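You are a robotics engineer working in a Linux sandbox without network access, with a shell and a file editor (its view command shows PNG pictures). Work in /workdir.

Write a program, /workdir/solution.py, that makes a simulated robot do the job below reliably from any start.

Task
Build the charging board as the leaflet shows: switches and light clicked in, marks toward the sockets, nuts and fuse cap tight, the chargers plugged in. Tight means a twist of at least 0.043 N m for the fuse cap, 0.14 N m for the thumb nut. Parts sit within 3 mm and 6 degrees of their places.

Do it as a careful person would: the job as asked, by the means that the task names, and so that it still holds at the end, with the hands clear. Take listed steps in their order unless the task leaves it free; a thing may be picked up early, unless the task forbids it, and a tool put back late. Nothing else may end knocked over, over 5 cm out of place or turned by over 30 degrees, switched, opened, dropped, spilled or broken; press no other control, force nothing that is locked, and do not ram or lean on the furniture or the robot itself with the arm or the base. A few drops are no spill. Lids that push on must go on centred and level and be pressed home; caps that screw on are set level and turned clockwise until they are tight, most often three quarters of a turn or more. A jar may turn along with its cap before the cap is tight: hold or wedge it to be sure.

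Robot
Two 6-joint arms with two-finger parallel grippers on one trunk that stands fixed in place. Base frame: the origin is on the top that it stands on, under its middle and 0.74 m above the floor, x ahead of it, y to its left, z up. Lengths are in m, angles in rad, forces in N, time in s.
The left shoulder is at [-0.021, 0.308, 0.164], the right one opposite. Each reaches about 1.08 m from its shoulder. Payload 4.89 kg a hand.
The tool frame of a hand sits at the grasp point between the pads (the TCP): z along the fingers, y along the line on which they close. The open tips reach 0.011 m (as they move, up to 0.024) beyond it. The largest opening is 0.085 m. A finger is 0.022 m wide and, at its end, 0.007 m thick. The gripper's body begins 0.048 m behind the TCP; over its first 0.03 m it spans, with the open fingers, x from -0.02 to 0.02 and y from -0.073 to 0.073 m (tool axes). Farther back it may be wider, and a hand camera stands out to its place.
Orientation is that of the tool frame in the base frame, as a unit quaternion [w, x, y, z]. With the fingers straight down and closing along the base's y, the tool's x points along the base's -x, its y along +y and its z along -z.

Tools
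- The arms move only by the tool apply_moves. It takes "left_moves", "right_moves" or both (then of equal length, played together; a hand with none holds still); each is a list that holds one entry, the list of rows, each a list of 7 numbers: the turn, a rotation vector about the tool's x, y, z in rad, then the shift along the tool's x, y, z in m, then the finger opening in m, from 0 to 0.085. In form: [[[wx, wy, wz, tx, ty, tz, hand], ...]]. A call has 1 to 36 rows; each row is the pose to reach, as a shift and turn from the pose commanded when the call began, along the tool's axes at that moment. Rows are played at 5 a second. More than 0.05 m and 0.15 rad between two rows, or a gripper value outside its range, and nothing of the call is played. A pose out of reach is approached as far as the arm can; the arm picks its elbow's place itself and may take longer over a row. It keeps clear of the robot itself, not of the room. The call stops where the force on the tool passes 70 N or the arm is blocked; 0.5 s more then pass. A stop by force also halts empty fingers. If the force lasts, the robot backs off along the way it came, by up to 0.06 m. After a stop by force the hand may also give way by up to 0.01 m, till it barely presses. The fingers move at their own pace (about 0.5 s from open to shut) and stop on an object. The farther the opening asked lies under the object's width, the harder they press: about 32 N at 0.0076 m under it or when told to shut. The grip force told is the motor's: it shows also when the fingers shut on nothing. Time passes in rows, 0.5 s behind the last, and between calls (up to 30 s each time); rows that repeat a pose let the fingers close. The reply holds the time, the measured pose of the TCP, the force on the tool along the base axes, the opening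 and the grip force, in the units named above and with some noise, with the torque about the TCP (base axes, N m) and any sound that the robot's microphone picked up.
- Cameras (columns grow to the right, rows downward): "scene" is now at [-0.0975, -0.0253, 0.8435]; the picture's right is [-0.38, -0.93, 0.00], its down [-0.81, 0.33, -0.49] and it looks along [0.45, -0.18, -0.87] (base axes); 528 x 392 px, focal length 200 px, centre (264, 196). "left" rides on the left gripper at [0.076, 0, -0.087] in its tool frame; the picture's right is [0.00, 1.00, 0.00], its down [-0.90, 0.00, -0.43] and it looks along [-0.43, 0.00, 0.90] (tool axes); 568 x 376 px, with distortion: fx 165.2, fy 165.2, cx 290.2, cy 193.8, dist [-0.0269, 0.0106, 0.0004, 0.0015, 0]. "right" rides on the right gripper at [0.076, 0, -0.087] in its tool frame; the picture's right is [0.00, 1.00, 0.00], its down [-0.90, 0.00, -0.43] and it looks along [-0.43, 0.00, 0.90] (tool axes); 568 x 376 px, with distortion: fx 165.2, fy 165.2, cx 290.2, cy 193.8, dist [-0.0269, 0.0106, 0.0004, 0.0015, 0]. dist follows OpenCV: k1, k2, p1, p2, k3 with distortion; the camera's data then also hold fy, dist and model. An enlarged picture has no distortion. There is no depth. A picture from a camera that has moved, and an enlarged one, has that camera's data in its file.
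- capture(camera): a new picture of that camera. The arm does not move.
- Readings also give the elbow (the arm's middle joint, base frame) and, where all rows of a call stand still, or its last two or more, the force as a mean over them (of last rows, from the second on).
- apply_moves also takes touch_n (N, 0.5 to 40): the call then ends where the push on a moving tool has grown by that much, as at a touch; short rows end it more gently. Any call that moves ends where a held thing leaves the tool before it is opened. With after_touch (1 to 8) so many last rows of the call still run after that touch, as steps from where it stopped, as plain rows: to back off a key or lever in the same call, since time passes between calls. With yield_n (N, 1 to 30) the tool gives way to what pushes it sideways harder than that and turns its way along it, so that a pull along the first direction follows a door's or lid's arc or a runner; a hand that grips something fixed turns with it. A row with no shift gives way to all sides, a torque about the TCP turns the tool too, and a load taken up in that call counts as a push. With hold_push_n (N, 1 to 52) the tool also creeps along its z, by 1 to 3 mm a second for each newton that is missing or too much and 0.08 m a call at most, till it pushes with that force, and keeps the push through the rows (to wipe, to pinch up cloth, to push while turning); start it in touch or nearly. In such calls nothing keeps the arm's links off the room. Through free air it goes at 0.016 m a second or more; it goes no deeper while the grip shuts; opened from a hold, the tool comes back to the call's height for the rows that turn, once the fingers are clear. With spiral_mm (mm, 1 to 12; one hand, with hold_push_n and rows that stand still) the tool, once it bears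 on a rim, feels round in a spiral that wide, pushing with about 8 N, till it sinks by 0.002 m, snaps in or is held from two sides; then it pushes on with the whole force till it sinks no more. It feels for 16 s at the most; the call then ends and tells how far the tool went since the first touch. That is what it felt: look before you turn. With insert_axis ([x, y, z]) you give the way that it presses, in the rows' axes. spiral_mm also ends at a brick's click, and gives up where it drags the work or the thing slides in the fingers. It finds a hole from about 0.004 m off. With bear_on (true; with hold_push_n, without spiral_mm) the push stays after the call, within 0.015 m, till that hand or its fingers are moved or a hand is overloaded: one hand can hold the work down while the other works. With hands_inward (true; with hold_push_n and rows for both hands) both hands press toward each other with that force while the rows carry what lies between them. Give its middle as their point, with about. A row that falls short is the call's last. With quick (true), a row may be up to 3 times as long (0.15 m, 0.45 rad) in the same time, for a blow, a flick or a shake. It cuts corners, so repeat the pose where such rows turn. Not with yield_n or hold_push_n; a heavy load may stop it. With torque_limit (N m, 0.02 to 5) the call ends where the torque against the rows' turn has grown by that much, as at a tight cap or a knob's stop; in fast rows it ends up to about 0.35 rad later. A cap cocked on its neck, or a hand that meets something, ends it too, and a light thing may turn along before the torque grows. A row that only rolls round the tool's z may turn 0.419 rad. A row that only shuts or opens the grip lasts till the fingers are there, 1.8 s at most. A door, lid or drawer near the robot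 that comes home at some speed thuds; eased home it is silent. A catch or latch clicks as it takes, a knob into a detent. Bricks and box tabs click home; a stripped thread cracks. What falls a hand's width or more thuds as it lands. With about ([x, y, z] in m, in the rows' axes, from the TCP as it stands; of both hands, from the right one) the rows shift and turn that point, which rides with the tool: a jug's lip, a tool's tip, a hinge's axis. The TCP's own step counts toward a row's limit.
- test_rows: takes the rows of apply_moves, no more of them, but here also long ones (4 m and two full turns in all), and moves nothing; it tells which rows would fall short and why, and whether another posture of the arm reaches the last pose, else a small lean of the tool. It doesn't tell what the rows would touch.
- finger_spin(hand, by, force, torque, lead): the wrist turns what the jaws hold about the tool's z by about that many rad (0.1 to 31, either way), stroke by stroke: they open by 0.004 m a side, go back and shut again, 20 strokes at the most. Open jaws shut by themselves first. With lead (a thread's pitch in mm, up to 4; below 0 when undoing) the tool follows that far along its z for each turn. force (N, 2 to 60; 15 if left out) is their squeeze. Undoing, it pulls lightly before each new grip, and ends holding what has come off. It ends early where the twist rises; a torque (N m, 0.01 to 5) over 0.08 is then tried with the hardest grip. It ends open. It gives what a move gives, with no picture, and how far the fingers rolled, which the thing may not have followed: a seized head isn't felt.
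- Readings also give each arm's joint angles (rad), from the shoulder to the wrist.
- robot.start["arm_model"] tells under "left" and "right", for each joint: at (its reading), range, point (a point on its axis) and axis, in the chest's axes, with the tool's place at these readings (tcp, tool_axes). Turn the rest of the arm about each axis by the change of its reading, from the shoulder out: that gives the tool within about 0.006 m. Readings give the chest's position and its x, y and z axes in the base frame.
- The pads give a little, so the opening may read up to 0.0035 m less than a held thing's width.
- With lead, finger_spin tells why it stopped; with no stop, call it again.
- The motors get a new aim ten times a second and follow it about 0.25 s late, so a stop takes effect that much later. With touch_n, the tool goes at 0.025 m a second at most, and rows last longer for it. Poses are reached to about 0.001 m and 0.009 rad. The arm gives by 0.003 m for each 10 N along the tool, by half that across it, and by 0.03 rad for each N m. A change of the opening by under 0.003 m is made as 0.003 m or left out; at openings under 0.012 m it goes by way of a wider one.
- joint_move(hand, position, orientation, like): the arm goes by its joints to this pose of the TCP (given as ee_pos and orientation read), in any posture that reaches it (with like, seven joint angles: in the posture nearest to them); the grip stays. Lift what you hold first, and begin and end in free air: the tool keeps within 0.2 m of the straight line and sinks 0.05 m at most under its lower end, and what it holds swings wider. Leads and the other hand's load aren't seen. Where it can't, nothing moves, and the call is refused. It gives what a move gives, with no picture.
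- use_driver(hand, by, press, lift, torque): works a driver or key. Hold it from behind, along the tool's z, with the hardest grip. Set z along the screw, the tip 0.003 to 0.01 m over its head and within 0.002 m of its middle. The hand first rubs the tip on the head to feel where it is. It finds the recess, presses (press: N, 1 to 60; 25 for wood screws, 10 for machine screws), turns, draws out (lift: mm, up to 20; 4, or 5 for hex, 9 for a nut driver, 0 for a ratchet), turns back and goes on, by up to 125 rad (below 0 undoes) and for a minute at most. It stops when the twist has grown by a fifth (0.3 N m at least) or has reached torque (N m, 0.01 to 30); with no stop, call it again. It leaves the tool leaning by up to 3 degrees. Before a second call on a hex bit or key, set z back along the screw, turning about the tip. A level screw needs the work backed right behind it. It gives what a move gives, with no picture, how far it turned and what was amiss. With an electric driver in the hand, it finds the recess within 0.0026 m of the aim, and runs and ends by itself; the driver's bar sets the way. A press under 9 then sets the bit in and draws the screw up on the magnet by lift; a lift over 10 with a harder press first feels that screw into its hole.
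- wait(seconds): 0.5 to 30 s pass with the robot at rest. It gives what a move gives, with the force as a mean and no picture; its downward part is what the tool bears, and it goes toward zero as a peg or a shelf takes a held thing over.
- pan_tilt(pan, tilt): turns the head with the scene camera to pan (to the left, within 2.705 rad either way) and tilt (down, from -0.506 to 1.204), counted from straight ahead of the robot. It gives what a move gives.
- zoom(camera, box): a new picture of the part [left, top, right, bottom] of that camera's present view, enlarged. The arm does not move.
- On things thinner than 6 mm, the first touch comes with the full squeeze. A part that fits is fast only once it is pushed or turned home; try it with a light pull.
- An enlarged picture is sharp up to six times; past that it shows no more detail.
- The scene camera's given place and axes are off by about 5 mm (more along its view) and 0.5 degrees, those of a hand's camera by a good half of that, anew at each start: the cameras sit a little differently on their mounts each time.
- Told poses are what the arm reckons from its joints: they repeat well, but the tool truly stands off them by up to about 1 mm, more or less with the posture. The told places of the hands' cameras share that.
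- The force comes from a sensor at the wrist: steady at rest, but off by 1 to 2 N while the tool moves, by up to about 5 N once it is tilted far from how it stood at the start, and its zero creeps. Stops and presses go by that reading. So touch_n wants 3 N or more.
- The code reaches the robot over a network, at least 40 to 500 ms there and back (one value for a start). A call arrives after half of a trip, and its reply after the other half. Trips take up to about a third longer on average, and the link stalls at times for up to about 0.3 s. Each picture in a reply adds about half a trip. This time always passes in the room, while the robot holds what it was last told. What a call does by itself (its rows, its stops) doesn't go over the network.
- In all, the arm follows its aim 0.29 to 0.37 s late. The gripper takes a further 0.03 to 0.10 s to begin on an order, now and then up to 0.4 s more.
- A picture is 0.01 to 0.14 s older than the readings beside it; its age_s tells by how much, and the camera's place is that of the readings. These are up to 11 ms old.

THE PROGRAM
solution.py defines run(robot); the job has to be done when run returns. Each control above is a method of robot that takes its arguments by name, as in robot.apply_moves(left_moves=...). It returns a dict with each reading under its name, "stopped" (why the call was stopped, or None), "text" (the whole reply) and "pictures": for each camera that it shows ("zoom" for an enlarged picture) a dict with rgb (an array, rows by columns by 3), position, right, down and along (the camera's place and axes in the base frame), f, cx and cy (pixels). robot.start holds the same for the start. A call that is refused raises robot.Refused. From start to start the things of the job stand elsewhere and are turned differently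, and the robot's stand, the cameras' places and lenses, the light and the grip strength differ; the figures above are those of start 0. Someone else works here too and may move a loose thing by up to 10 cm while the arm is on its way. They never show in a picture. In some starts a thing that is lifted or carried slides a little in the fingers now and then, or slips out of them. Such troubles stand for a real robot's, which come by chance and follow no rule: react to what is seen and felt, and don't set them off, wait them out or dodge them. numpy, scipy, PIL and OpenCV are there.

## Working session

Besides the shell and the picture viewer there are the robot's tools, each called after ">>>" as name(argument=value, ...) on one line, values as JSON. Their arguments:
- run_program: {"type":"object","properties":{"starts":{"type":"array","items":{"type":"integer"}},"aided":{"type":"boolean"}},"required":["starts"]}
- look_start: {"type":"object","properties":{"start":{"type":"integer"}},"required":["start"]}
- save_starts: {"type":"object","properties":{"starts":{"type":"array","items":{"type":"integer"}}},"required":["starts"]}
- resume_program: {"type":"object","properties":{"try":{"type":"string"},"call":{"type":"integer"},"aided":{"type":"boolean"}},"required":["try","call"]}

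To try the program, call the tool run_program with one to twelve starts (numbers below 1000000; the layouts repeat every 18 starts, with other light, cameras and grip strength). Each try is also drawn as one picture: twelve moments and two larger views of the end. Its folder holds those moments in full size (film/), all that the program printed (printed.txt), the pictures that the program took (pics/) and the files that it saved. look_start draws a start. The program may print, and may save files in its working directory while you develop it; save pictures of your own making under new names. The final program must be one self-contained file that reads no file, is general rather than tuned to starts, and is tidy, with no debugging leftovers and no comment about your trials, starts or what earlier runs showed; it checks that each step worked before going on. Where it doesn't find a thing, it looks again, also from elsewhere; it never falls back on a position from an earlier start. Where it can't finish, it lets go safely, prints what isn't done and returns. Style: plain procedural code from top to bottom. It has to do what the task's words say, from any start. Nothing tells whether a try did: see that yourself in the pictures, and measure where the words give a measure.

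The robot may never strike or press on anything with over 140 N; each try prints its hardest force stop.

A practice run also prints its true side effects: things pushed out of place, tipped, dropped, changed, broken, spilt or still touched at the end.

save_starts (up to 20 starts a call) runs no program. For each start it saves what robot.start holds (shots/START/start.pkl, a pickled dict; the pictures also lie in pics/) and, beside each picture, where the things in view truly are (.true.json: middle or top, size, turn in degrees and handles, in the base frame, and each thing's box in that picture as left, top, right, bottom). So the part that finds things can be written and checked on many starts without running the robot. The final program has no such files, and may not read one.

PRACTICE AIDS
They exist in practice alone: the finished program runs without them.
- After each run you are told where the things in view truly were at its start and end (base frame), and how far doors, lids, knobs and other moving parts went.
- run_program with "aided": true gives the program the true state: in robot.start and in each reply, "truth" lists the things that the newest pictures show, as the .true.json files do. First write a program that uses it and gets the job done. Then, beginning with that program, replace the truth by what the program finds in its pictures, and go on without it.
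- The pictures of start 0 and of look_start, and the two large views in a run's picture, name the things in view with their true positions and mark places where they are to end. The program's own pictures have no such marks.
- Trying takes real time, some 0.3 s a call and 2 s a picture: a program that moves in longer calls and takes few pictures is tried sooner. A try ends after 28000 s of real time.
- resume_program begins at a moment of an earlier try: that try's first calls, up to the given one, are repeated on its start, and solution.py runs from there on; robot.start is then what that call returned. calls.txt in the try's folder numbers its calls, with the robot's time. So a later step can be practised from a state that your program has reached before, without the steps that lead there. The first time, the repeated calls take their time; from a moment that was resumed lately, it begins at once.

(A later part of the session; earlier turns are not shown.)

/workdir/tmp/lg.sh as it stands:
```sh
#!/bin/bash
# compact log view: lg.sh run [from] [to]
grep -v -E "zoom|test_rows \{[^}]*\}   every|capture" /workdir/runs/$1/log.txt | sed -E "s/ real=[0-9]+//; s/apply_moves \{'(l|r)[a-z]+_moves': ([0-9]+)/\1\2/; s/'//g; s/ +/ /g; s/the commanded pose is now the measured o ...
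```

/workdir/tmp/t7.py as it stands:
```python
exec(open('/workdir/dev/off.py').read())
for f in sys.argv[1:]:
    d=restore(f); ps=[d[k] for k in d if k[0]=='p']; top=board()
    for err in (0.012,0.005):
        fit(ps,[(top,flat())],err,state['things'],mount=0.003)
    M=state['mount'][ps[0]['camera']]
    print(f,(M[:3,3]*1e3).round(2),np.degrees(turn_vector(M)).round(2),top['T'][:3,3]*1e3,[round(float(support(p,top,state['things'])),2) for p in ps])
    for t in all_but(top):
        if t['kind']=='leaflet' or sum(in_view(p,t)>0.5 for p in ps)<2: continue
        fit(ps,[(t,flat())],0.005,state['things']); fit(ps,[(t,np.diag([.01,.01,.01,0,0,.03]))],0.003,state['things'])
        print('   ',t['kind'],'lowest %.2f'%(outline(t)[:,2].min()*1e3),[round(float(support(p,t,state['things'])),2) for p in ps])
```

>>> run_program(starts=[5,8,11], aided=true)

```text
start 5: the program crashed; ended at 117 s after 63 calls; force stops 0; side effects: none; picture: runs/014_start5/film.png
truly, at the start (base frame, m): charging board base middle [0.365, -0.344, 0.026], turned -45.0 degrees; socket module middle [0.349, 0.006, 0.015], turned -136.0 degrees; socket module middle [0.122, -0.135, 0.015], turned 121.0 degrees; socket module middle [0.092, -0.255, 0.015], turned 175.0 degrees; socket module middle [0.204, -0.427, 0.015], turned -24.0 degrees; board cover middle [0.5, -0.19, 0.011], turned -44.0 degrees; fuse middle [0.528, -0.494, 0.017], turned -39.0 degrees; small switch middle [0.304, -0.054, 0.011], turned 57.0 degrees; small switch middle [0.167, -0.184, 0.011], turned 160.0 degrees; small switch middle [0.197, 0.084, 0.011], turned -13.0 degrees; small switch middle [0.108, -0.033, 0.011], turned 44.0 degrees; main switch middle [0.254, -0.139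, 0.017], turned 64.0 degrees; pilot light middle [0.619, -0.366, 0.007], turned -169.0 degrees; thumb nut middle [0.71, -0.387, 0.009], turned 175.0 degrees; thumb nut middle [0.307, -0.449, 0.009], turned -153.0 degrees; fuse cap middle [0.595, -0.476, 0.01], turned 164.0 degrees
truly, at the end (base frame, m): charging board base middle [0.365, -0.344, 0.026], turned -45.0 degrees; socket module middle [0.349, 0.006, 0.015], turned -136.0 degrees; socket module middle [0.122, -0.135, 0.015], turned 121.0 degrees; socket module middle [0.092, -0.255, 0.015], turned 175.0 degrees; socket module middle [0.204, -0.427, 0.015], turned -24.0 degrees; board cover middle [0.5, -0.19, 0.011], turned -44.0 degrees; fuse middle [0.528, -0.494, 0.017], turned -39.0 degrees; small switch middle [0.304, -0.054, 0.011], turned 57.0 degrees; small switch middle [0.167, -0.184, 0.011], turned 160.0 degrees; small switch middle [0.197, 0.084, 0.011], turned -13.0 degrees; small switch middle [0.108, -0.033, 0.011], turned 44.0 degrees; main switch middle [0.254, -0.139, 0.017], turned 64.0 degrees; pilot light middle [0.619, -0.366, 0.007], turned -169.0 degrees; thumb nut middle [0.71, -0.387, 0.009], turned 175.0 degrees; thumb nut middle [0.307, -0.449, 0.009], turned -153.0 degrees; fuse cap middle [0.595, -0.476, 0.01], turned 164.0 degrees
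Traceback (most recent call last):
  File "solution.py", line 1740, in run
    checkpoint(str(i)); trial(*step)
                        ~~~~~^^^^^^^
  File "solution.py", line 1710, in trial
    move = take_up(thing, base, seat)
  File "solution.py", line 1537, in take_up
    hand = look_at(thing, move)
  File "solution.py", line 1526, in look_at
    travel(hand, goal)
    ~~~~~~^^^^^^^^^^^^
  File "solution.py", line 645, in travel
    raise RuntimeError(f"the {hand} arm finds no way")
RuntimeError: the left arm finds no way

start 8: the program crashed; ended at 99 s after 49 calls; force stops 0; side effects: none; picture: runs/014_start8/film.png
truly, at the start (base frame, m): charging board base middle [0.311, -0.278, 0.026], turned -47.0 degrees; socket module middle [0.115, 0.034, 0.015], turned 56.0 degrees; socket module middle [-0.085, -0.238, 0.015], turned 91.0 degrees; socket module middle [0.108, -0.151, 0.015], turned 3.0 degrees; socket module middle [0.274, 0.102, 0.015], turned 32.0 degrees; board cover middle [0.425, -0.151, 0.011], turned -42.0 degrees; fuse middle [0.434, -0.471, 0.017], turned -13.0 degrees; small switch middle [0.131, -0.069, 0.011], turned -83.0 degrees; small switch middle [0.203, -0.017, 0.011], turned 25.0 degrees; small switch middle [0.007, 0.118, 0.011], turned -14.0 degrees; small switch middle [0.098, -0.267, 0.011], turned -105.0 degrees; main switch middle [0.03, -0.107, 0.017], turned -20.0 degrees; pilot light middle [0.741, -0.36, 0.007], turned 178.0 degrees; thumb nut middle [0.37, -0.561, 0.009], turned 114.0 degrees; thumb nut middle [0.39, -0.634, 0.009], turned 120.0 degrees; fuse cap middle [0.709, -0.433, 0.01], turned 110.0 degrees
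truly, at the end (base frame, m): charging board base middle [0.311, -0.278, 0.026], turned -47.0 degrees; socket module middle [0.276, -0.088, 0.023], turned 17.0 degrees; socket module middle [-0.085, -0.238, 0.015], turned 91.0 degrees; socket module middle [0.293, -0.21, 0.033], turned -47.0 degrees; socket module middle [0.274, 0.102, 0.015], turned 32.0 degrees; board cover middle [0.425, -0.151, 0.011], turned -42.0 degrees; fuse middle [0.434, -0.471, 0.017], turned -13.0 degrees; small switch middle [0.131, -0.069, 0.011], turned -83.0 degrees; small switch middle [0.203, -0.017, 0.011], turned 25.0 degrees; small switch middle [0.007, 0.118, 0.011], turned -14.0 degrees; small switch middle [0.098, -0.267, 0.011], turned -105.0 degrees; main switch middle [0.03, -0.107, 0.017], turned -20.0 degrees; pilot light middle [0.741, -0.36, 0.007], turned 178.0 degrees; thumb nut middle [0.37, -0.561, 0.009], turned 114.0 degrees; thumb nut middle [0.39, -0.634, 0.009], turned 120.0 degrees; fuse cap middle [0.709, -0.433, 0.01], turned 110.0 degrees
Traceback (most recent call last):
  File "solution.py", line 1740, in run
    checkpoint(str(i)); trial(*step)
                        ~~~~~^^^^^^^
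  File "solution.py", line 1714, in trial
    travel(hand, raised(aim(hand, move), entry + 0.01)); sight(hand, move)
    ~~~~~~^^^^^^^^^^^^^^^^^^^^^^^^^^^^^^^^^^^^^^^^^^^^^
  File "solution.py", line 643, in travel
    return follow(hand, tools)
  File "solution.py", line 621, in follow
    raise RuntimeError(f"the {hand} arm did not arrive: {stopped or 'it fell short'}")
RuntimeError: the right arm did not arrive: stopped in row 15 (right hand): the held thing left the tool; the commanded pose is now the measured one

start 11: the program crashed; ended at 61 s after 22 calls; force stops 0; side effects: none; picture: runs/014_start11/film.png
truly, at the start (base frame, m): charging board base middle [0.294, -0.273, 0.026], turned -45.0 degrees; socket module middle [0.163, -0.36, 0.015], turned -40.0 degrees; socket module middle [0.078, -0.279, 0.015], turned -48.0 degrees; socket module middle [0.169, -0.047, 0.015], turned 150.0 degrees; socket module middle [0.044, -0.167, 0.015], turned 30.0 degrees; board cover middle [0.454, -0.195, 0.011], turned -40.0 degrees; fuse middle [0.469, -0.439, 0.017], turned -56.0 degrees; small switch middle [-0.059, -0.204, 0.011], turned -136.0 degrees; small switch middle [0.277, 0.093, 0.011], turned -154.0 degrees; small switch middle [0.072, -0.063, 0.011], turned 56.0 degrees; small switch middle [-0.035, 0.12, 0.011], turned -156.0 degrees; main switch middle [0.265, 0.016, 0.017], turned -37.0 degrees; pilot light middle [0.314, -0.437, 0.007], turned -69.0 degrees; thumb nut middle [0.279, -0.485, 0.009], turned -70.0 degrees; thumb nut middle [0.363, -0.492, 0.009], turned 121.0 degrees; fuse cap middle [0.413, -0.477, 0.01], turned -133.0 degrees
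truly, at the end (base frame, m): charging board base middle [0.294, -0.273, 0.026], turned -45.0 degrees; socket module middle [0.163, -0.36, 0.015], turned -40.0 degrees; socket module middle [0.078, -0.279, 0.015], turned -48.0 degrees; socket module middle [0.169, -0.047, 0.015], turned 150.0 degrees; socket module middle [0.044, -0.167, 0.015], turned 30.0 degrees; board cover middle [0.454, -0.195, 0.011], turned -40.0 degrees; fuse middle [0.469, -0.439, 0.017], turned -56.0 degrees; small switch middle [-0.059, -0.204, 0.011], turned -136.0 degrees; small switch middle [0.277, 0.093, 0.011], turned -154.0 degrees; small switch middle [0.072, -0.063, 0.011], turned 56.0 degrees; small switch middle [-0.035, 0.12, 0.011], turned -156.0 degrees; main switch middle [0.265, 0.016, 0.017], turned -37.0 degrees; pilot light middle [0.314, -0.437, 0.007], turned -69.0 degrees; thumb nut middle [0.279, -0.485, 0.009], turned -70.0 degrees; thumb nut middle [0.363, -0.492, 0.009], turned 121.0 degrees; fuse cap middle [0.413, -0.477, 0.01], turned -133.0 degrees
Traceback (most recent call last):
  File "solution.py", line 1740, in run
    checkpoint(str(i)); trial(*step)
                        ~~~~~^^^^^^^
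  File "solution.py", line 1710, in trial
    move = take_up(thing, base, seat)
  File "solution.py", line 1537, in take_up
    hand = look_at(thing, move)
  File "solution.py", line 1524, in look_at
    adjust_camera(hand)
    ~~~~~~~~~~~~~^^^^^^
  File "solution.py", line 1674, in adjust_camera
    _adjust(hand)
    ~~~~~~~^^^^^^
  File "solution.py", line 1296, in adjust_camera
    raise RuntimeError("the views of the board do not agree")
RuntimeError: the views of the board do not agree
```

```bash
cd /workdir; W=200 tmp/lg.sh 014_start5 | tail -22;  grep test_rows runs/014_start5/log.txt | grep -v "every row" | cut -c1-330| tail -5; echo; W=200 tmp/lg.sh 014_start8 | tail -22; echo; W=200 tmp/lg.sh 014_start11 | tail -6; python tmp/t7.py $(ls runs/014_start11/*bundle.pkl | head -1) | head -1
```

```text
[39] t=92.6 l2} p=[0.31 0.2863 0.3513] F=[-0.3, -0.1, 0.3] o=0.0663 g=0.1 
[40] t=92.6 test_rows {right_moves: 23} right hand would fall short: row 20, 21, 22, 23 (row 20: joint 6 at its end (1 is at the shoulder); short by 0.036 m and 2.443 rad; another posture of the arm r
[41] t=92.6 test_rows {right_moves: 22} right hand would fall short: row 19, 20, 21, 22 (row 19: joint 6 at its end (1 is at the shoulder); short by 0.032 m and 2.531 rad; another posture of the arm r
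[42] t=92.6 test_rows {right_moves: 21} right hand would fall short: row 19, 20, 21 (row 19: joint 6 at its end (1 is at the shoulder); short by 0.033 m and 2.426 rad; another posture of the arm reach
[43] t=92.6 test_rows {right_moves: 22} right hand would fall short: row 19, 20, 21, 22 (row 19: joint 6 at its end (1 is at the shoulder); short by 0.032 m and 2.531 rad; another posture of the arm r
[44] t=92.6 test_rows {right_moves: 19} right hand would fall short: row 17, 18, 19 (row 17: joint 6 at its end (1 is at the shoulder); short by 0.036 m and 2.443 rad; another posture of the arm reach
[45] t=92.6 test_rows {right_moves: 23} right hand would fall short: row 19, 20, 21, 22, 23 (row 19: joint 6 at its end (1 is at the shoulder); short by 0.036 m and 2.409 rad; another posture of the a
[47] t=99.7 l2} p=[0.3101 0.286 0.3493] F=[0.0, -0.2, 0.0] o=0.0663 g=0.1 
[48] t=99.7 test_rows {right_moves: 23} right hand would fall short: row 20, 21, 22, 23 (row 20: joint 6 at its end (1 is at the shoulder); short by 0.019 m and 2.531 rad; another posture of the arm r
[49] t=99.7 test_rows {right_moves: 22} right hand would fall short: row 19, 20, 21, 22 (row 19: joint 6 at its end (1 is at the shoulder); short by 0.033 m and 2.443 rad; another posture of the arm r
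[50] t=99.7 test_rows {right_moves: 21} right hand would fall short: row 18, 19, 20, 21 (row 18: joint 6 at its end (1 is at the shoulder); short by 0.035 m and 2.461 rad; another posture of the arm r
[51] t=99.7 test_rows {right_moves: 21} right hand would fall short: row 18, 19, 20, 21 (row 18: joint 6 at its end (1 is at the shoulder); short by 0.034 m and 2.426 rad; another posture of the arm r
[52] t=99.7 test_rows {right_moves: 20} right hand would fall short: row 18, 19, 20 (row 18: joint 6 at its end (1 is at the shoulder); short by 0.036 m and 2.478 rad; another posture of the arm reach
[53] t=99.7 test_rows {right_moves: 22} right hand would fall short: row 18, 19, 20, 21, 22 (row 18: joint 6 at its end (1 is at the shoulder); short by 0.035 m and 2.443 rad; another posture of the a
[55] t=107.7 l2} p=[0.3099 0.2862 0.3499] F=[0.3, -0.3, -0.1] o=0.0663 g=0.0 
[56] t=107.7 test_rows {right_moves: 23} right hand would fall short: row 20, 21, 22, 23 (row 20: joint 6 at its end (1 is at the shoulder); short by 0.034 m and 2.461 rad; another posture of the arm 
[57] t=107.7 test_rows {right_moves: 22} right hand would fall short: row 19, 20, 21, 22 (row 19: joint 6 at its end (1 is at the shoulder); short by 0.035 m and 2.426 rad; another posture of the arm 
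[58] t=107.7 test_rows {right_moves: 20} right hand would fall short: row 17, 18, 19, 20 (row 17: joint 6 at its end (1 is at the shoulder); short by 0.017 m and 2.286 rad; another posture of the arm 
[59] t=107.7 test_rows {right_moves: 21} right hand would fall short: row 18, 19, 20, 21 (row 18: joint 6 at its end (1 is at the shoulder); short by 0.036 m and 2.496 rad; another posture of the arm 
[60] t=107.7 test_rows {right_moves: 21} right hand would fall short: row 19, 20, 21 (row 19: joint 6 at its end (1 is at the shoulder); short by 0.016 m and 2.635 rad; another posture of the arm reac
[61] t=107.7 test_rows {right_moves: 23} right hand would fall short: row 19, 20, 21, 22, 23 (row 19: joint 6 at its end (1 is at the shoulder); short by 0.034 m and 2.409 rad; another posture of the 
[63] t=117.0 l2} p=[0.3099 0.2862 0.35 ] F=[0.0, -0.2, -0.1] o=0.0663 g=0.0 
[57] t=107.7 real=229 test_rows {'right_moves': 22}   right hand would fall short: row 19, 20, 21, 22 (row 19: joint 6 at its end (1 is at the shoulder); short by 0.035 m and 2.426 rad; another posture of the arm reaches the last pose)
[58] t=107.7 real=231 test_rows {'right_moves': 20}   right hand would fall short: row 17, 18, 19, 20 (row 17: joint 6 at its end (1 is at the shoulder); short by 0.017 m and 2.286 rad; another posture of the arm reaches the last pose)
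[59] t=107.7 real=234 test_rows {'right_moves': 21}   right hand would fall short: row 18, 19, 20, 21 (row 18: joint 6 at its end (1 is at the shoulder); short by 0.036 m and 2.496 rad; another posture of the arm reaches the last pose)
[60] t=107.7 real=239 test_rows {'right_moves': 21}   right hand would fall short: row 19, 20, 21 (row 19: joint 6 at its end (1 is at the shoulder); short by 0.016 m and 2.635 rad; another posture of the arm reaches the last pose)
[61] t=107.7 real=241 test_rows {'right_moves': 23}   right hand would fall short: row 19, 20, 21, 22, 23 (row 19: joint 6 at its end (1 is at the shoulder); short by 0.034 m and 2.409 rad; another posture of the arm reaches the last pose)

[30] t=71.0 r1} p=[ 0.1083 -0.1506 0.0428] F=[0.1, -0.5, 0.4] o=0.044 g=25.8 
[32] t=74.6 r13} p=[ 0.2939 -0.2103 0.119 ] F=[0.0, 0.4, -0.1] o=0.044 g=26.2 
 sight socket in hand [-0.87 -0.5 -0.01] rot [ 0.03 -0.08 -0.03] sup 0.94 carrier moved [ 0.09 -0.25 0. ] rot [ 0. 0. -0.03] sup 1.00
[34] t=77.5 r4, touch_n: 5.0} p=[ 0.2923 -0.2105 0.083 ] F=[-0.3, -0.4, -0.6] o=0.044 g=25.8 
 sight socket in hand [-0. 0.01 -0. ] rot [ 0.04 0.03 -0.06] sup 0.93 carrier moved [-0.03 -0.05 0. ] rot [0. 0. 0.] sup 1.00
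[36] t=80.0 r4, touch_n: 4} p=[ 0.2927 -0.2102 0.0607] F=[-0.3, -0.3, 0.8] o=0.044 g=26.2 STOP stopped in row 4 (right hand): the force on the tool changed by as much as was asked; the commanded pose 
 off [-0.58 0.81 -0.09] rot [0.03 0.18 0.09]
[37] t=82.7 r10, hold_push_n: 8} p=[ 0.2931 -0.2101 0.0605] F=[-1.6, -0.8, 7.1] o=0.044 g=26.0 
 off [-0.49 1.12 -0.29] rot [-0.04 0.33 0.09]
[38] t=84.2 r1} p=[ 0.293 -0.2101 0.0606] F=[-0.2, -0.3, 0.5] o=0.054 g=0.1 
[39] t=85.6 r3} p=[ 0.2921 -0.2105 0.1081] F=[-0.2, 0.0, -0.1] o=0.054 g=0.0 
[40] t=86.7 r1} p=[ 0.2922 -0.2105 0.1079] F=[-0.1, -0.3, 0.0] o=0.0599 g=0.1 
 done socket [-60.12 33.04 18.32] rot [-0.31 -0.37 -0.04] sup 0.75 base [ 309.98 -277.34 0. ] rot [ 0. 0. -46.94]
 
 CHECKPOINT 1 call 41
 plan socket [0.1155 0.0325 0.015 ] 0.1s (right, FINAL, tilt 0, up then 1, w 44 o 60 cost 8.6)
[43] t=89.8 r9} p=[0.1172 0.033 0.1025] F=[0.4, -0.4, -0.3] o=0.0599 g=0.0 
 inspect socket True at [0.1149 0.0335 0.015 ] up [0. 0. 1.] moved [ 0.44 1.06 -0. ] rot [0. 0. 0.08] sup 1.00
 plan socket [0.1149 0.0335 0.015 ] 0.1s (right, FINAL, tilt 0, up then 1, w 44 o 60 cost 7.1)
[46] t=94.2 r6, touch_n: 5.0} p=[0.1147 0.0342 0.0428] F=[0.0, -0.1, 0.5] o=0.0599 g=0.0 
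[47] t=95.3 r1} p=[0.1147 0.0343 0.0429] F=[-0.5, -0.4, 3.3] o=0.044 g=30.3 
[49] t=99.3 r21} p=[ 0.2993 -0.1359 0.1206] F=[0.0, 0.3, -0.4] o=0.0355 g=0.2 STOP stopped in row 15 (right hand): the held thing left the tool;  stopped in row 15 (right hand): the held thing left th

 CHECKPOINT 0 call 10
 plan socket [ 0.1711 -0.3664 0.015 ] 0.5s (left, [-0.14, -0.24, 0.0], tilt 29, up then 1, w 50 o 66 cost 8.8)
[12] t=51.3 l11} p=[ 0.2154 -0.192 0.1811] F=[0.6, -0.1, 0.7] o=0.0852 g=0.0 
[15] t=55.3 l14} p=[ 0.422 -0.3003 0.1633] F=[0.0, 0.3, 1.2] o=0.0852 g=0.1 
[18] t=58.4 l10} p=[ 0.362 -0.2422 0.1635] F=[1.2, -0.6, 1.1] o=0.0852 g=0.1 
[21] t=61.1 l8} p=[ 0.216 -0.2617 0.1638] F=[0.1, -0.2, 0.0] o=0.0852 g=0.0 
runs/014_start11/0022_bundle.pkl [-0.87 -4.91 -1.16] [ 0.25 -0.09 -0.17] [ 293.0893 -272.3084    0.    ] [0.98, 0.98, 0.92, 0.99]
```

```bash
cd /workdir; ls -la . src dev tmp | head -120; wc -l src/*.py dev/*.py
```

```text
.:
total 136
drwxr-xr-x 10 agent agent  4096 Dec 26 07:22 .
drwxr-xr-x 22 root  root   4096 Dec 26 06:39 ..
drwxr-xr-x  2 agent agent  4096 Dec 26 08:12 __pycache__
-rwxr-xr-x  1 agent agent   217 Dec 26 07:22 build.sh
drwxr-xr-x  2 agent agent  4096 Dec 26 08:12 dev
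drwxr-xr-x  2 agent agent  4096 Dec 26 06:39 pics
drwxr-xr-x 25 agent agent  4096 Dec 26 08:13 runs
drwxr-xr-x 20 agent agent  4096 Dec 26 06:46 shots
-rw-r--r--  1 agent agent 89913 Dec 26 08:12 solution.py
drwxr-xr-x  2 agent agent  4096 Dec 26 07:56 src
drwxr-xr-x  3 agent agent  4096 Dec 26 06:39 start0
drwxr-xr-x  2 agent agent  4096 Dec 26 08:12 tmp

dev:
total 76
drwxr-xr-x  2 agent agent 4096 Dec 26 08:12 .
drwxr-xr-x 10 agent agent 4096 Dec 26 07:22 ..
-rw-r--r--  1 agent agent 5725 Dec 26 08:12 debug.py
-rw-r--r--  1 agent agent 1347 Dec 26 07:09 e1.py
-rw-r--r--  1 agent agent  200 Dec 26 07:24 e2.py
-rw-r--r--  1 agent agent 2678 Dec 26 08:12 e3.py
-rw-r--r--  1 agent agent 1715 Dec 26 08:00 e4.py
-rw-r--r--  1 agent agent  487 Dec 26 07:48 ed.py
-rw-r--r--  1 agent agent 1159 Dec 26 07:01 meas.py
-rw-r--r--  1 agent agent 5203 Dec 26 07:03 meas2.py
-rw-r--r--  1 agent agent 3068 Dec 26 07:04 meas3.py
-rw-r--r--  1 agent agent 2156 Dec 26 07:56 off.py
-rw-r--r--  1 agent agent 8586 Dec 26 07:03 v0.py
-rw-r--r--  1 agent agent 5347 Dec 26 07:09 xlib.py

src:
total 104
drwxr-xr-x  2 agent agent  4096 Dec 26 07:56 .
drwxr-xr-x 10 agent agent  4096 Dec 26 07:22 ..
-rw-r--r--  1 agent agent  1784 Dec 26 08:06 10_poses.py
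-rw-r--r--  1 agent agent  7628 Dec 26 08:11 20_models.py
-rw-r--r--  1 agent agent 11293 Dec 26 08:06 40_arm.py
-rw-r--r--  1 agent agent  9969 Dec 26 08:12 45_motion.py
-rw-r--r--  1 agent agent 12947 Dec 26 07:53 50_vision.py
-rw-r--r--  1 agent agent 13437 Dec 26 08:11 55_finding.py
-rw-r--r--  1 agent agent  6622 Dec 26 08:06 60_survey.py
-rw-r--r--  1 agent agent  3814 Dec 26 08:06 65_looking.py
-rw-r--r--  1 agent agent 10325 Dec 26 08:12 70_planning.py
-rw-r--r--  1 agent agent  3691 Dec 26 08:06 75_handling.py

tmp:
total 12700
drwxr-xr-x  2 agent agent    4096 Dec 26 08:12 .
drwxr-xr-x 10 agent agent    4096 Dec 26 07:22 ..
-rw-r--r--  1 agent agent 1617017 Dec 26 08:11 a.png
-rw-r--r--  1 agent agent 2818589 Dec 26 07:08 b.png
-rw-r--r--  1 agent agent     996 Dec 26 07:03 base.pkl
-rw-r--r--  1 agent agent  608055 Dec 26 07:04 c.png
-rw-r--r--  1 agent agent 2103030 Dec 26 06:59 d.png
-rwxr-xr-x  1 agent agent     371 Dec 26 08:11 lg.sh
-rw-r--r--  1 agent agent     792 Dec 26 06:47 m.py
-rw-r--r--  1 agent agent 2842660 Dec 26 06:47 m0.png
-rw-r--r--  1 agent agent 2840110 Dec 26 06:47 m1.png
-rw-r--r--  1 agent agent     320 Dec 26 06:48 mont.py
-rw-r--r--  1 agent agent   13023 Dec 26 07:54 s0.pkl
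-rw-r--r--  1 agent agent   13298 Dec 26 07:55 s11.pkl
-rw-r--r--  1 agent agent   13298 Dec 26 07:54 s5.pkl
-rw-r--r--  1 agent agent   13291 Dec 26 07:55 s7.pkl
-rw-r--r--  1 agent agent   13295 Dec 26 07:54 s8.pkl
-rw-r--r--  1 agent agent   12753 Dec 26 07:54 s9.pkl
-rw-r--r--  1 agent agent    1236 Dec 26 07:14 t.py
-rw-r--r--  1 agent agent     717 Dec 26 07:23 t1.py
-rw-r--r--  1 agent agent     876 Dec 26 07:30 t2.py
-rw-r--r--  1 agent agent    2318 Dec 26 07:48 t3.py
-rw-r--r--  1 agent agent     618 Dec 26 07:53 t4.py
-rw-r--r--  1 agent agent     942 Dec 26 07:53 t5.py
-rw-r--r--  1 agent agent    2583 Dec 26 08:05 t6.py
-rw-r--r--  1 agent agent     771 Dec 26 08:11 t7.py
-rw-r--r--  1 agent agent     642 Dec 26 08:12 t8.py
    64 src/10_poses.py
   143 src/20_models.py
   202 src/40_arm.py
   247 src/45_motion.py
   236 src/50_vision.py
   246 src/55_finding.py
   115 src/60_survey.py
    74 src/65_looking.py
   181 src/70_planning.py
    90 src/75_handling.py
    96 dev/debug.py
    22 dev/e1.py
     6 dev/e2.py
    46 dev/e3.py
    26 dev/e4.py
     7 dev/ed.py
    20 dev/meas.py
    92 dev/meas2.py
    43 dev/meas3.py
    36 dev/off.py
   198 dev/v0.py
   113 dev/xlib.py
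  2303 total
```

```bash
cd /workdir; cat src/0*.py src/10_*.py src/20_*.py
```

```text
"""Build the charging board of the leaflet: sockets, switches, light, cover, nuts, fuse, cap and chargers.

Things are found by matching small solid models to the pictures. A part that lies wrongly, or where
no upright grip reaches it, is first set down upright on a free spot (a charger in the wooden rack).
It is then taken from above, lined up with its place in the hand's own picture, and pushed or
screwed home. Poses are 4 x 4 matrices in the base frame.
"""
import re

import cv2
import numpy as np
from scipy.sparse.csgraph import dijkstra
from scipy.spatial import ConvexHull
from scipy.spatial.transform import Rotation

PI = np.pi
EX, EY, EZ = np.eye(3)
MM = 0.001


# ---------------------------------------------------------------- poses

def turn(vector):
    """Rotation matrix of a rotation vector."""
    return cv2.Rodrigues(np.asarray(vector, float))[0]


def turn_vector(matrix):
    return Rotation.from_matrix(matrix[:3, :3]).as_rotvec()


def pose(place=(0, 0, 0), rotation=None):
    T = np.eye(4)
    T[:3, 3] = place
    if rotation is not None:
        T[:3, :3] = rotation
    return T


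def shift(x, y, z):
    return pose((x, y, z))


def spin(axis, angle):
    return pose(rotation=turn(axis * angle))


def inverse(T):
    return pose(-T[:3, :3].T @ T[:3, 3], T[:3, :3].T)


def carry(T, points):
    return np.asarray(points) @ T[:3, :3].T + T[:3, 3]


def nudged(T, change):
    """T shifted by change[:3] and turned about its own origin by change[3:], in the outer axes."""
    return pose(T[:3, 3] + change[:3], turn(change[3:]) @ T[:3, :3])


def apart(A, B):
    """Distance and angle between two poses."""
    cosine = (np.trace(A[:3, :3].T @ B[:3, :3]) - 1) / 2
    return np.linalg.norm(A[:3, 3] - B[:3, 3]), np.arccos(np.clip(cosine, -1, 1))


# ---------------------------------------------------------------- shapes of the things (mm)

GREY, WHITE, BLACK, SHADE, WINDOW, BRASS, DULL, RED, ORANGE, BROWN, WOOD, GROOVE, STEEL = range(13)
PALETTE = np.array([(85, 90, 93), (184, 185, 182), (29, 29, 30), (93, 92, 83), (57, 59, 62), (127, 97, 47), (51, 39, 17),
                    (147, 42, 37), (161, 89, 32), (90, 59, 42), (137, 108, 71), (74, 57, 38), (127, 127, 121)], np.float32)
DARKEST = np.array([-0.08, 0.5, -2.5, -0.5, -0.7, -1.2, -1.5, -0.6, -0.4, -0.6, -0.6, -0.75, -0.2], np.float32)
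LIGHTEST = np.array([0.06, 0.95, -0.5, 0.35, 0.0, 0.45, -0.3, -0.1, 0.15, -0.1, 0.35, -0.25, 0.9], np.float32)
FILM = 0.02
FEET, BASE_TOP, RACK_TOP = 0.002, 0.036, 0.0285
COLUMNS = (-60, 0, 60, 120)
STUDS = ((-159, 4), (159, -4))
HOLDER = (-115, 33)


def block(x, y, width, depth, z0, z1, corner=0.0, edge=0.0):
    """Corner points of a box, with its upright edges (corner) or all its edges (edge) rounded."""
    radius = max(corner, edge)
    arc = np.linspace(0, PI / 2, 5 if radius > 1.5 else 3 if radius else 1)
    points = []
    for lean in arc if edge else [0.0]:
        r = radius - edge * (1 - np.cos(lean))
        inset = edge * (1 - np.sin(lean))
        for sx, sy, z in ((sx, sy, z) for sx in (-1, 1) for sy in (-1, 1) for z in (z0 + inset, z1 - inset)):
            points += [(x + sx * (width / 2 - radius + r * np.cos(a)), y + sy * (depth / 2 - radius + r * np.sin(a)), z)
                       for a in arc]
    return np.array(points) * MM


def drum(x, y, *rings):
    """Points of an upright body of revolution; each ring is (diameter, height)."""
    angles = np.arange(24) * PI / 12
    return np.array([(x + d / 2 * np.cos(a), y + d / 2 * np.sin(a), z) for d, z in rings for a in angles]) * MM


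def patch(x, y, width, depth, z):
    return block(x, y, width, depth, z, z + FILM)


def spot(x, y, diameter, z):
    return drum(x, y, (diameter, z), (diameter, z + FILM))


def slanted(points):
    """Tips what lies above a switch's frame to the slope of its rocker."""
    return points - np.outer((points[:, 2] > 31 * MM) * points[:, 1] * 0.097, EZ)


def shape(solids, spacing=1.5):
    """A model made of convex solids (points, colour): their faces, and samples along their edges."""
    model = {"planes": [], "colours": [], "points": [], "bounds": [], "boxes": []}
    samples = []
    for points, colour in solids:
        hull = ConvexHull(points)
        normals = hull.equations[:, :3]
        middle, half = (points.max(0) + points.min(0)) / 2, np.ptp(points, axis=0) / 2
        model["planes"].append(hull.equations[np.unique(hull.equations.round(5), axis=0, return_index=True)[1]])
        model["colours"].append(colour)
        model["points"].append(points[hull.vertices])
        model["bounds"].append((middle, np.linalg.norm(points - middle, axis=1).max()))
        if half.min() > 0.8 * MM:
            circular = np.linalg.norm((points - middle)[:, :2], axis=1).max() < 1.01 * half[:2].min()
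            model["boxes"].append((pose(middle), half, half[0] if circular else 0.0))
        for i, neighbours in enumerate(hull.neighbors):
            for k, j in enumerate(neighbours):
                bend = normals[i] @ normals[j]
                if j < i or bend > 0.9999:
                    continue
                a, b = points[np.delete(hull.simplices[i], k)]
                length = np.linalg.norm(b - a)
                count = int(length / (spacing * MM) + 0.7)
                samples += [(*(a + (b - a) * (n + 0.5) / count), *((b - a) / length), *normals[i], *normals[j], bend < 0.75)
                            for n in range(count)]
    model["edges"] = np.array(samples)
    model["hull"] = np.vstack(model["points"])[ConvexHull(np.vstack(model["points"])).vertices]
    model["middle"] = (model["hull"].max(0) + model["hull"].min(0)) / 2
    model["radius"] = np.linalg.norm(model["hull"] - model["middle"], axis=1).max()
    return model


def openings(socket, extra, z, colour):
    """The pockets of the base, or the windows of the cover."""
    holes = [patch(x, 33, socket, socket, z) for x in COLUMNS]
    holes += [patch(x, -37, 22 + extra, 38 + extra, z) for x in COLUMNS]
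    holes += [patch(-112, -37, 34 + extra, 38 + extra, z), spot(-157, -45, 13.9 + extra, z)]
    return [(hole, colour) for hole in holes]


def switch_shape(width, rocker, mark):
    return shape([(block(0, 0, width, 38, 0, 18, edge=0.8), BLACK), (block(0, 0, width, 38, 18, 30, edge=0.8), WHITE),
                  (slanted(block(0, 0, width - 4.3, 29.8, 29, 32.6)), rocker),
                  (slanted(block(0, 9.7, 10.1, 5.6, 32.6, 32.7)), mark)], 1.0)


def charger_shape(colour):
    pins = [block(0, 11.1, 3.8, 7.8, -22.2, 0), block(11.1, -11.1, 6, 3.8, -17.4, 0), block(-11.1, -11.1, 6, 3.8, -17.4, 0)]
    return shape([(block(0, 0, 42, 44, 0, 34, edge=4), colour), (patch(0, -7.5, 12, 5, 34), BLACK)]
                 + [(pin, BRASS) for pin in pins], 1.0)


def leaflet_shape():
    lean = spin(EX, np.arctan2(262, 147))
    model = shape([(carry(lean, block(0, 150, 424, 300, -1, 0)), WHITE)], 5.0)
    model["boxes"] = [(lean @ shift(0, 0.15, -0.01), np.array([0.217, 0.157, 0.015]), 0.0),
                      (shift(0, 0.17, 0.13), np.array([0.217, 0.035, 0.13]), 0.0)]
    return model


MODELS = {
    "base": shape([(block(0, 0, 350, 136, 2, 36, corner=6), WHITE), (drum(*HOLDER, (15.9, 36), (15.9, 49)), BLACK)]
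                  + [(drum(x, y, (5.9, 36), (5.9, 53), (4, 54)), BRASS) for x, y in STUDS]
                  + openings(50.8, 0.8, 36, SHADE), 2.0),
    "cover": shape([(block(0, 0, 350, 136, 0, 6, corner=6), BROWN), (block(23.4, -4.7, 219, 11, 6, 21), BROWN),
                    (patch(23.4, -4.7, 218.7, 10.3, 21), WHITE), (spot(*HOLDER, 17.7, 6), WINDOW)]
                   + [(spot(x, y, 7.6, 6), BLACK) for x, y in STUDS] + openings(45.7, 1.8, 6, WINDOW), 2.0),
    "leaflet": leaflet_shape(),
    "rack": shape([(block(0, y, 260, 10, 0, 28.5, edge=0.8), WOOD) for y in (-23, 23)]
                  + [(block(0, 0, 260, 36, 0, 4), GROOVE)], 2.0),
    "stand": shape([(block(0, 0, 40, 40, 0, 12.5, corner=1.2), WOOD)], 1.0),
    "socket": shape([(block(0, 0, 50, 50, 0, 18, corner=3), BLACK), (block(0, 0, 44.1, 44.1, 18, 30, corner=2.5), WHITE),
                     (patch(0, 11.1, 4.7, 8.7, 30), BLACK), (patch(11.1, -11.1, 7, 4.7, 30), BLACK),
                     (patch(-11.1, -11.1, 7, 4.7, 30), BLACK)], 1.0),
    "main switch": switch_shape(34, RED, WHITE),
    "small switch": switch_shape(22, WHITE, RED),
    "pilot light": shape([(drum(0, 0, (11.7, 0), (13.6, 1), (13.6, 23.8)), BLACK),
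                          (drum(0, 0, (13.8, 23.8), (13.8, 31.8), (7.7, 34.9)), ORANGE)], 1.0),
    "thumb nut": shape([(drum(0, 0, (17, 0), (17, 5.8)), DULL), (drum(0, 0, (21.6, 5.8), (21.6, 16.3), (20.6, 17)), BRASS),
                        (spot(0, 0, 8, 17), DULL)], 1.0),
    "fuse": shape([(drum(0, 0, (5.5, 0), (5.5, 25)), STEEL)], 0.7),
    "fuse cap": shape([(drum(0, 0, (23.6, 0), (23.6, 17), (20, 19)), BLACK)], 1.0),
    "white charger": charger_shape(WHITE),
    "black charger": charger_shape(BLACK),
}
COUNTS = {"base": 1, "cover": 1, "leaflet": 1, "rack": 1, "stand": 1, "socket": 4, "main switch": 1, "small switch": 4,
          "pilot light": 1, "thumb nut": 2, "fuse": 1, "fuse cap": 1, "white charger": 2, "black charger": 2}
LARGE = ("leaflet", "cover", "base", "rack")
ROUND = ("pilot light", "thumb nut", "fuse", "fuse cap")
CHARGERS = ("white charger", "black charger")
FURNITURE = LARGE + ("stand",)
LYING = CHARGERS + ("small switch", "pilot light")

state = {}cat: 'src/0*.py': No such file or directory
```

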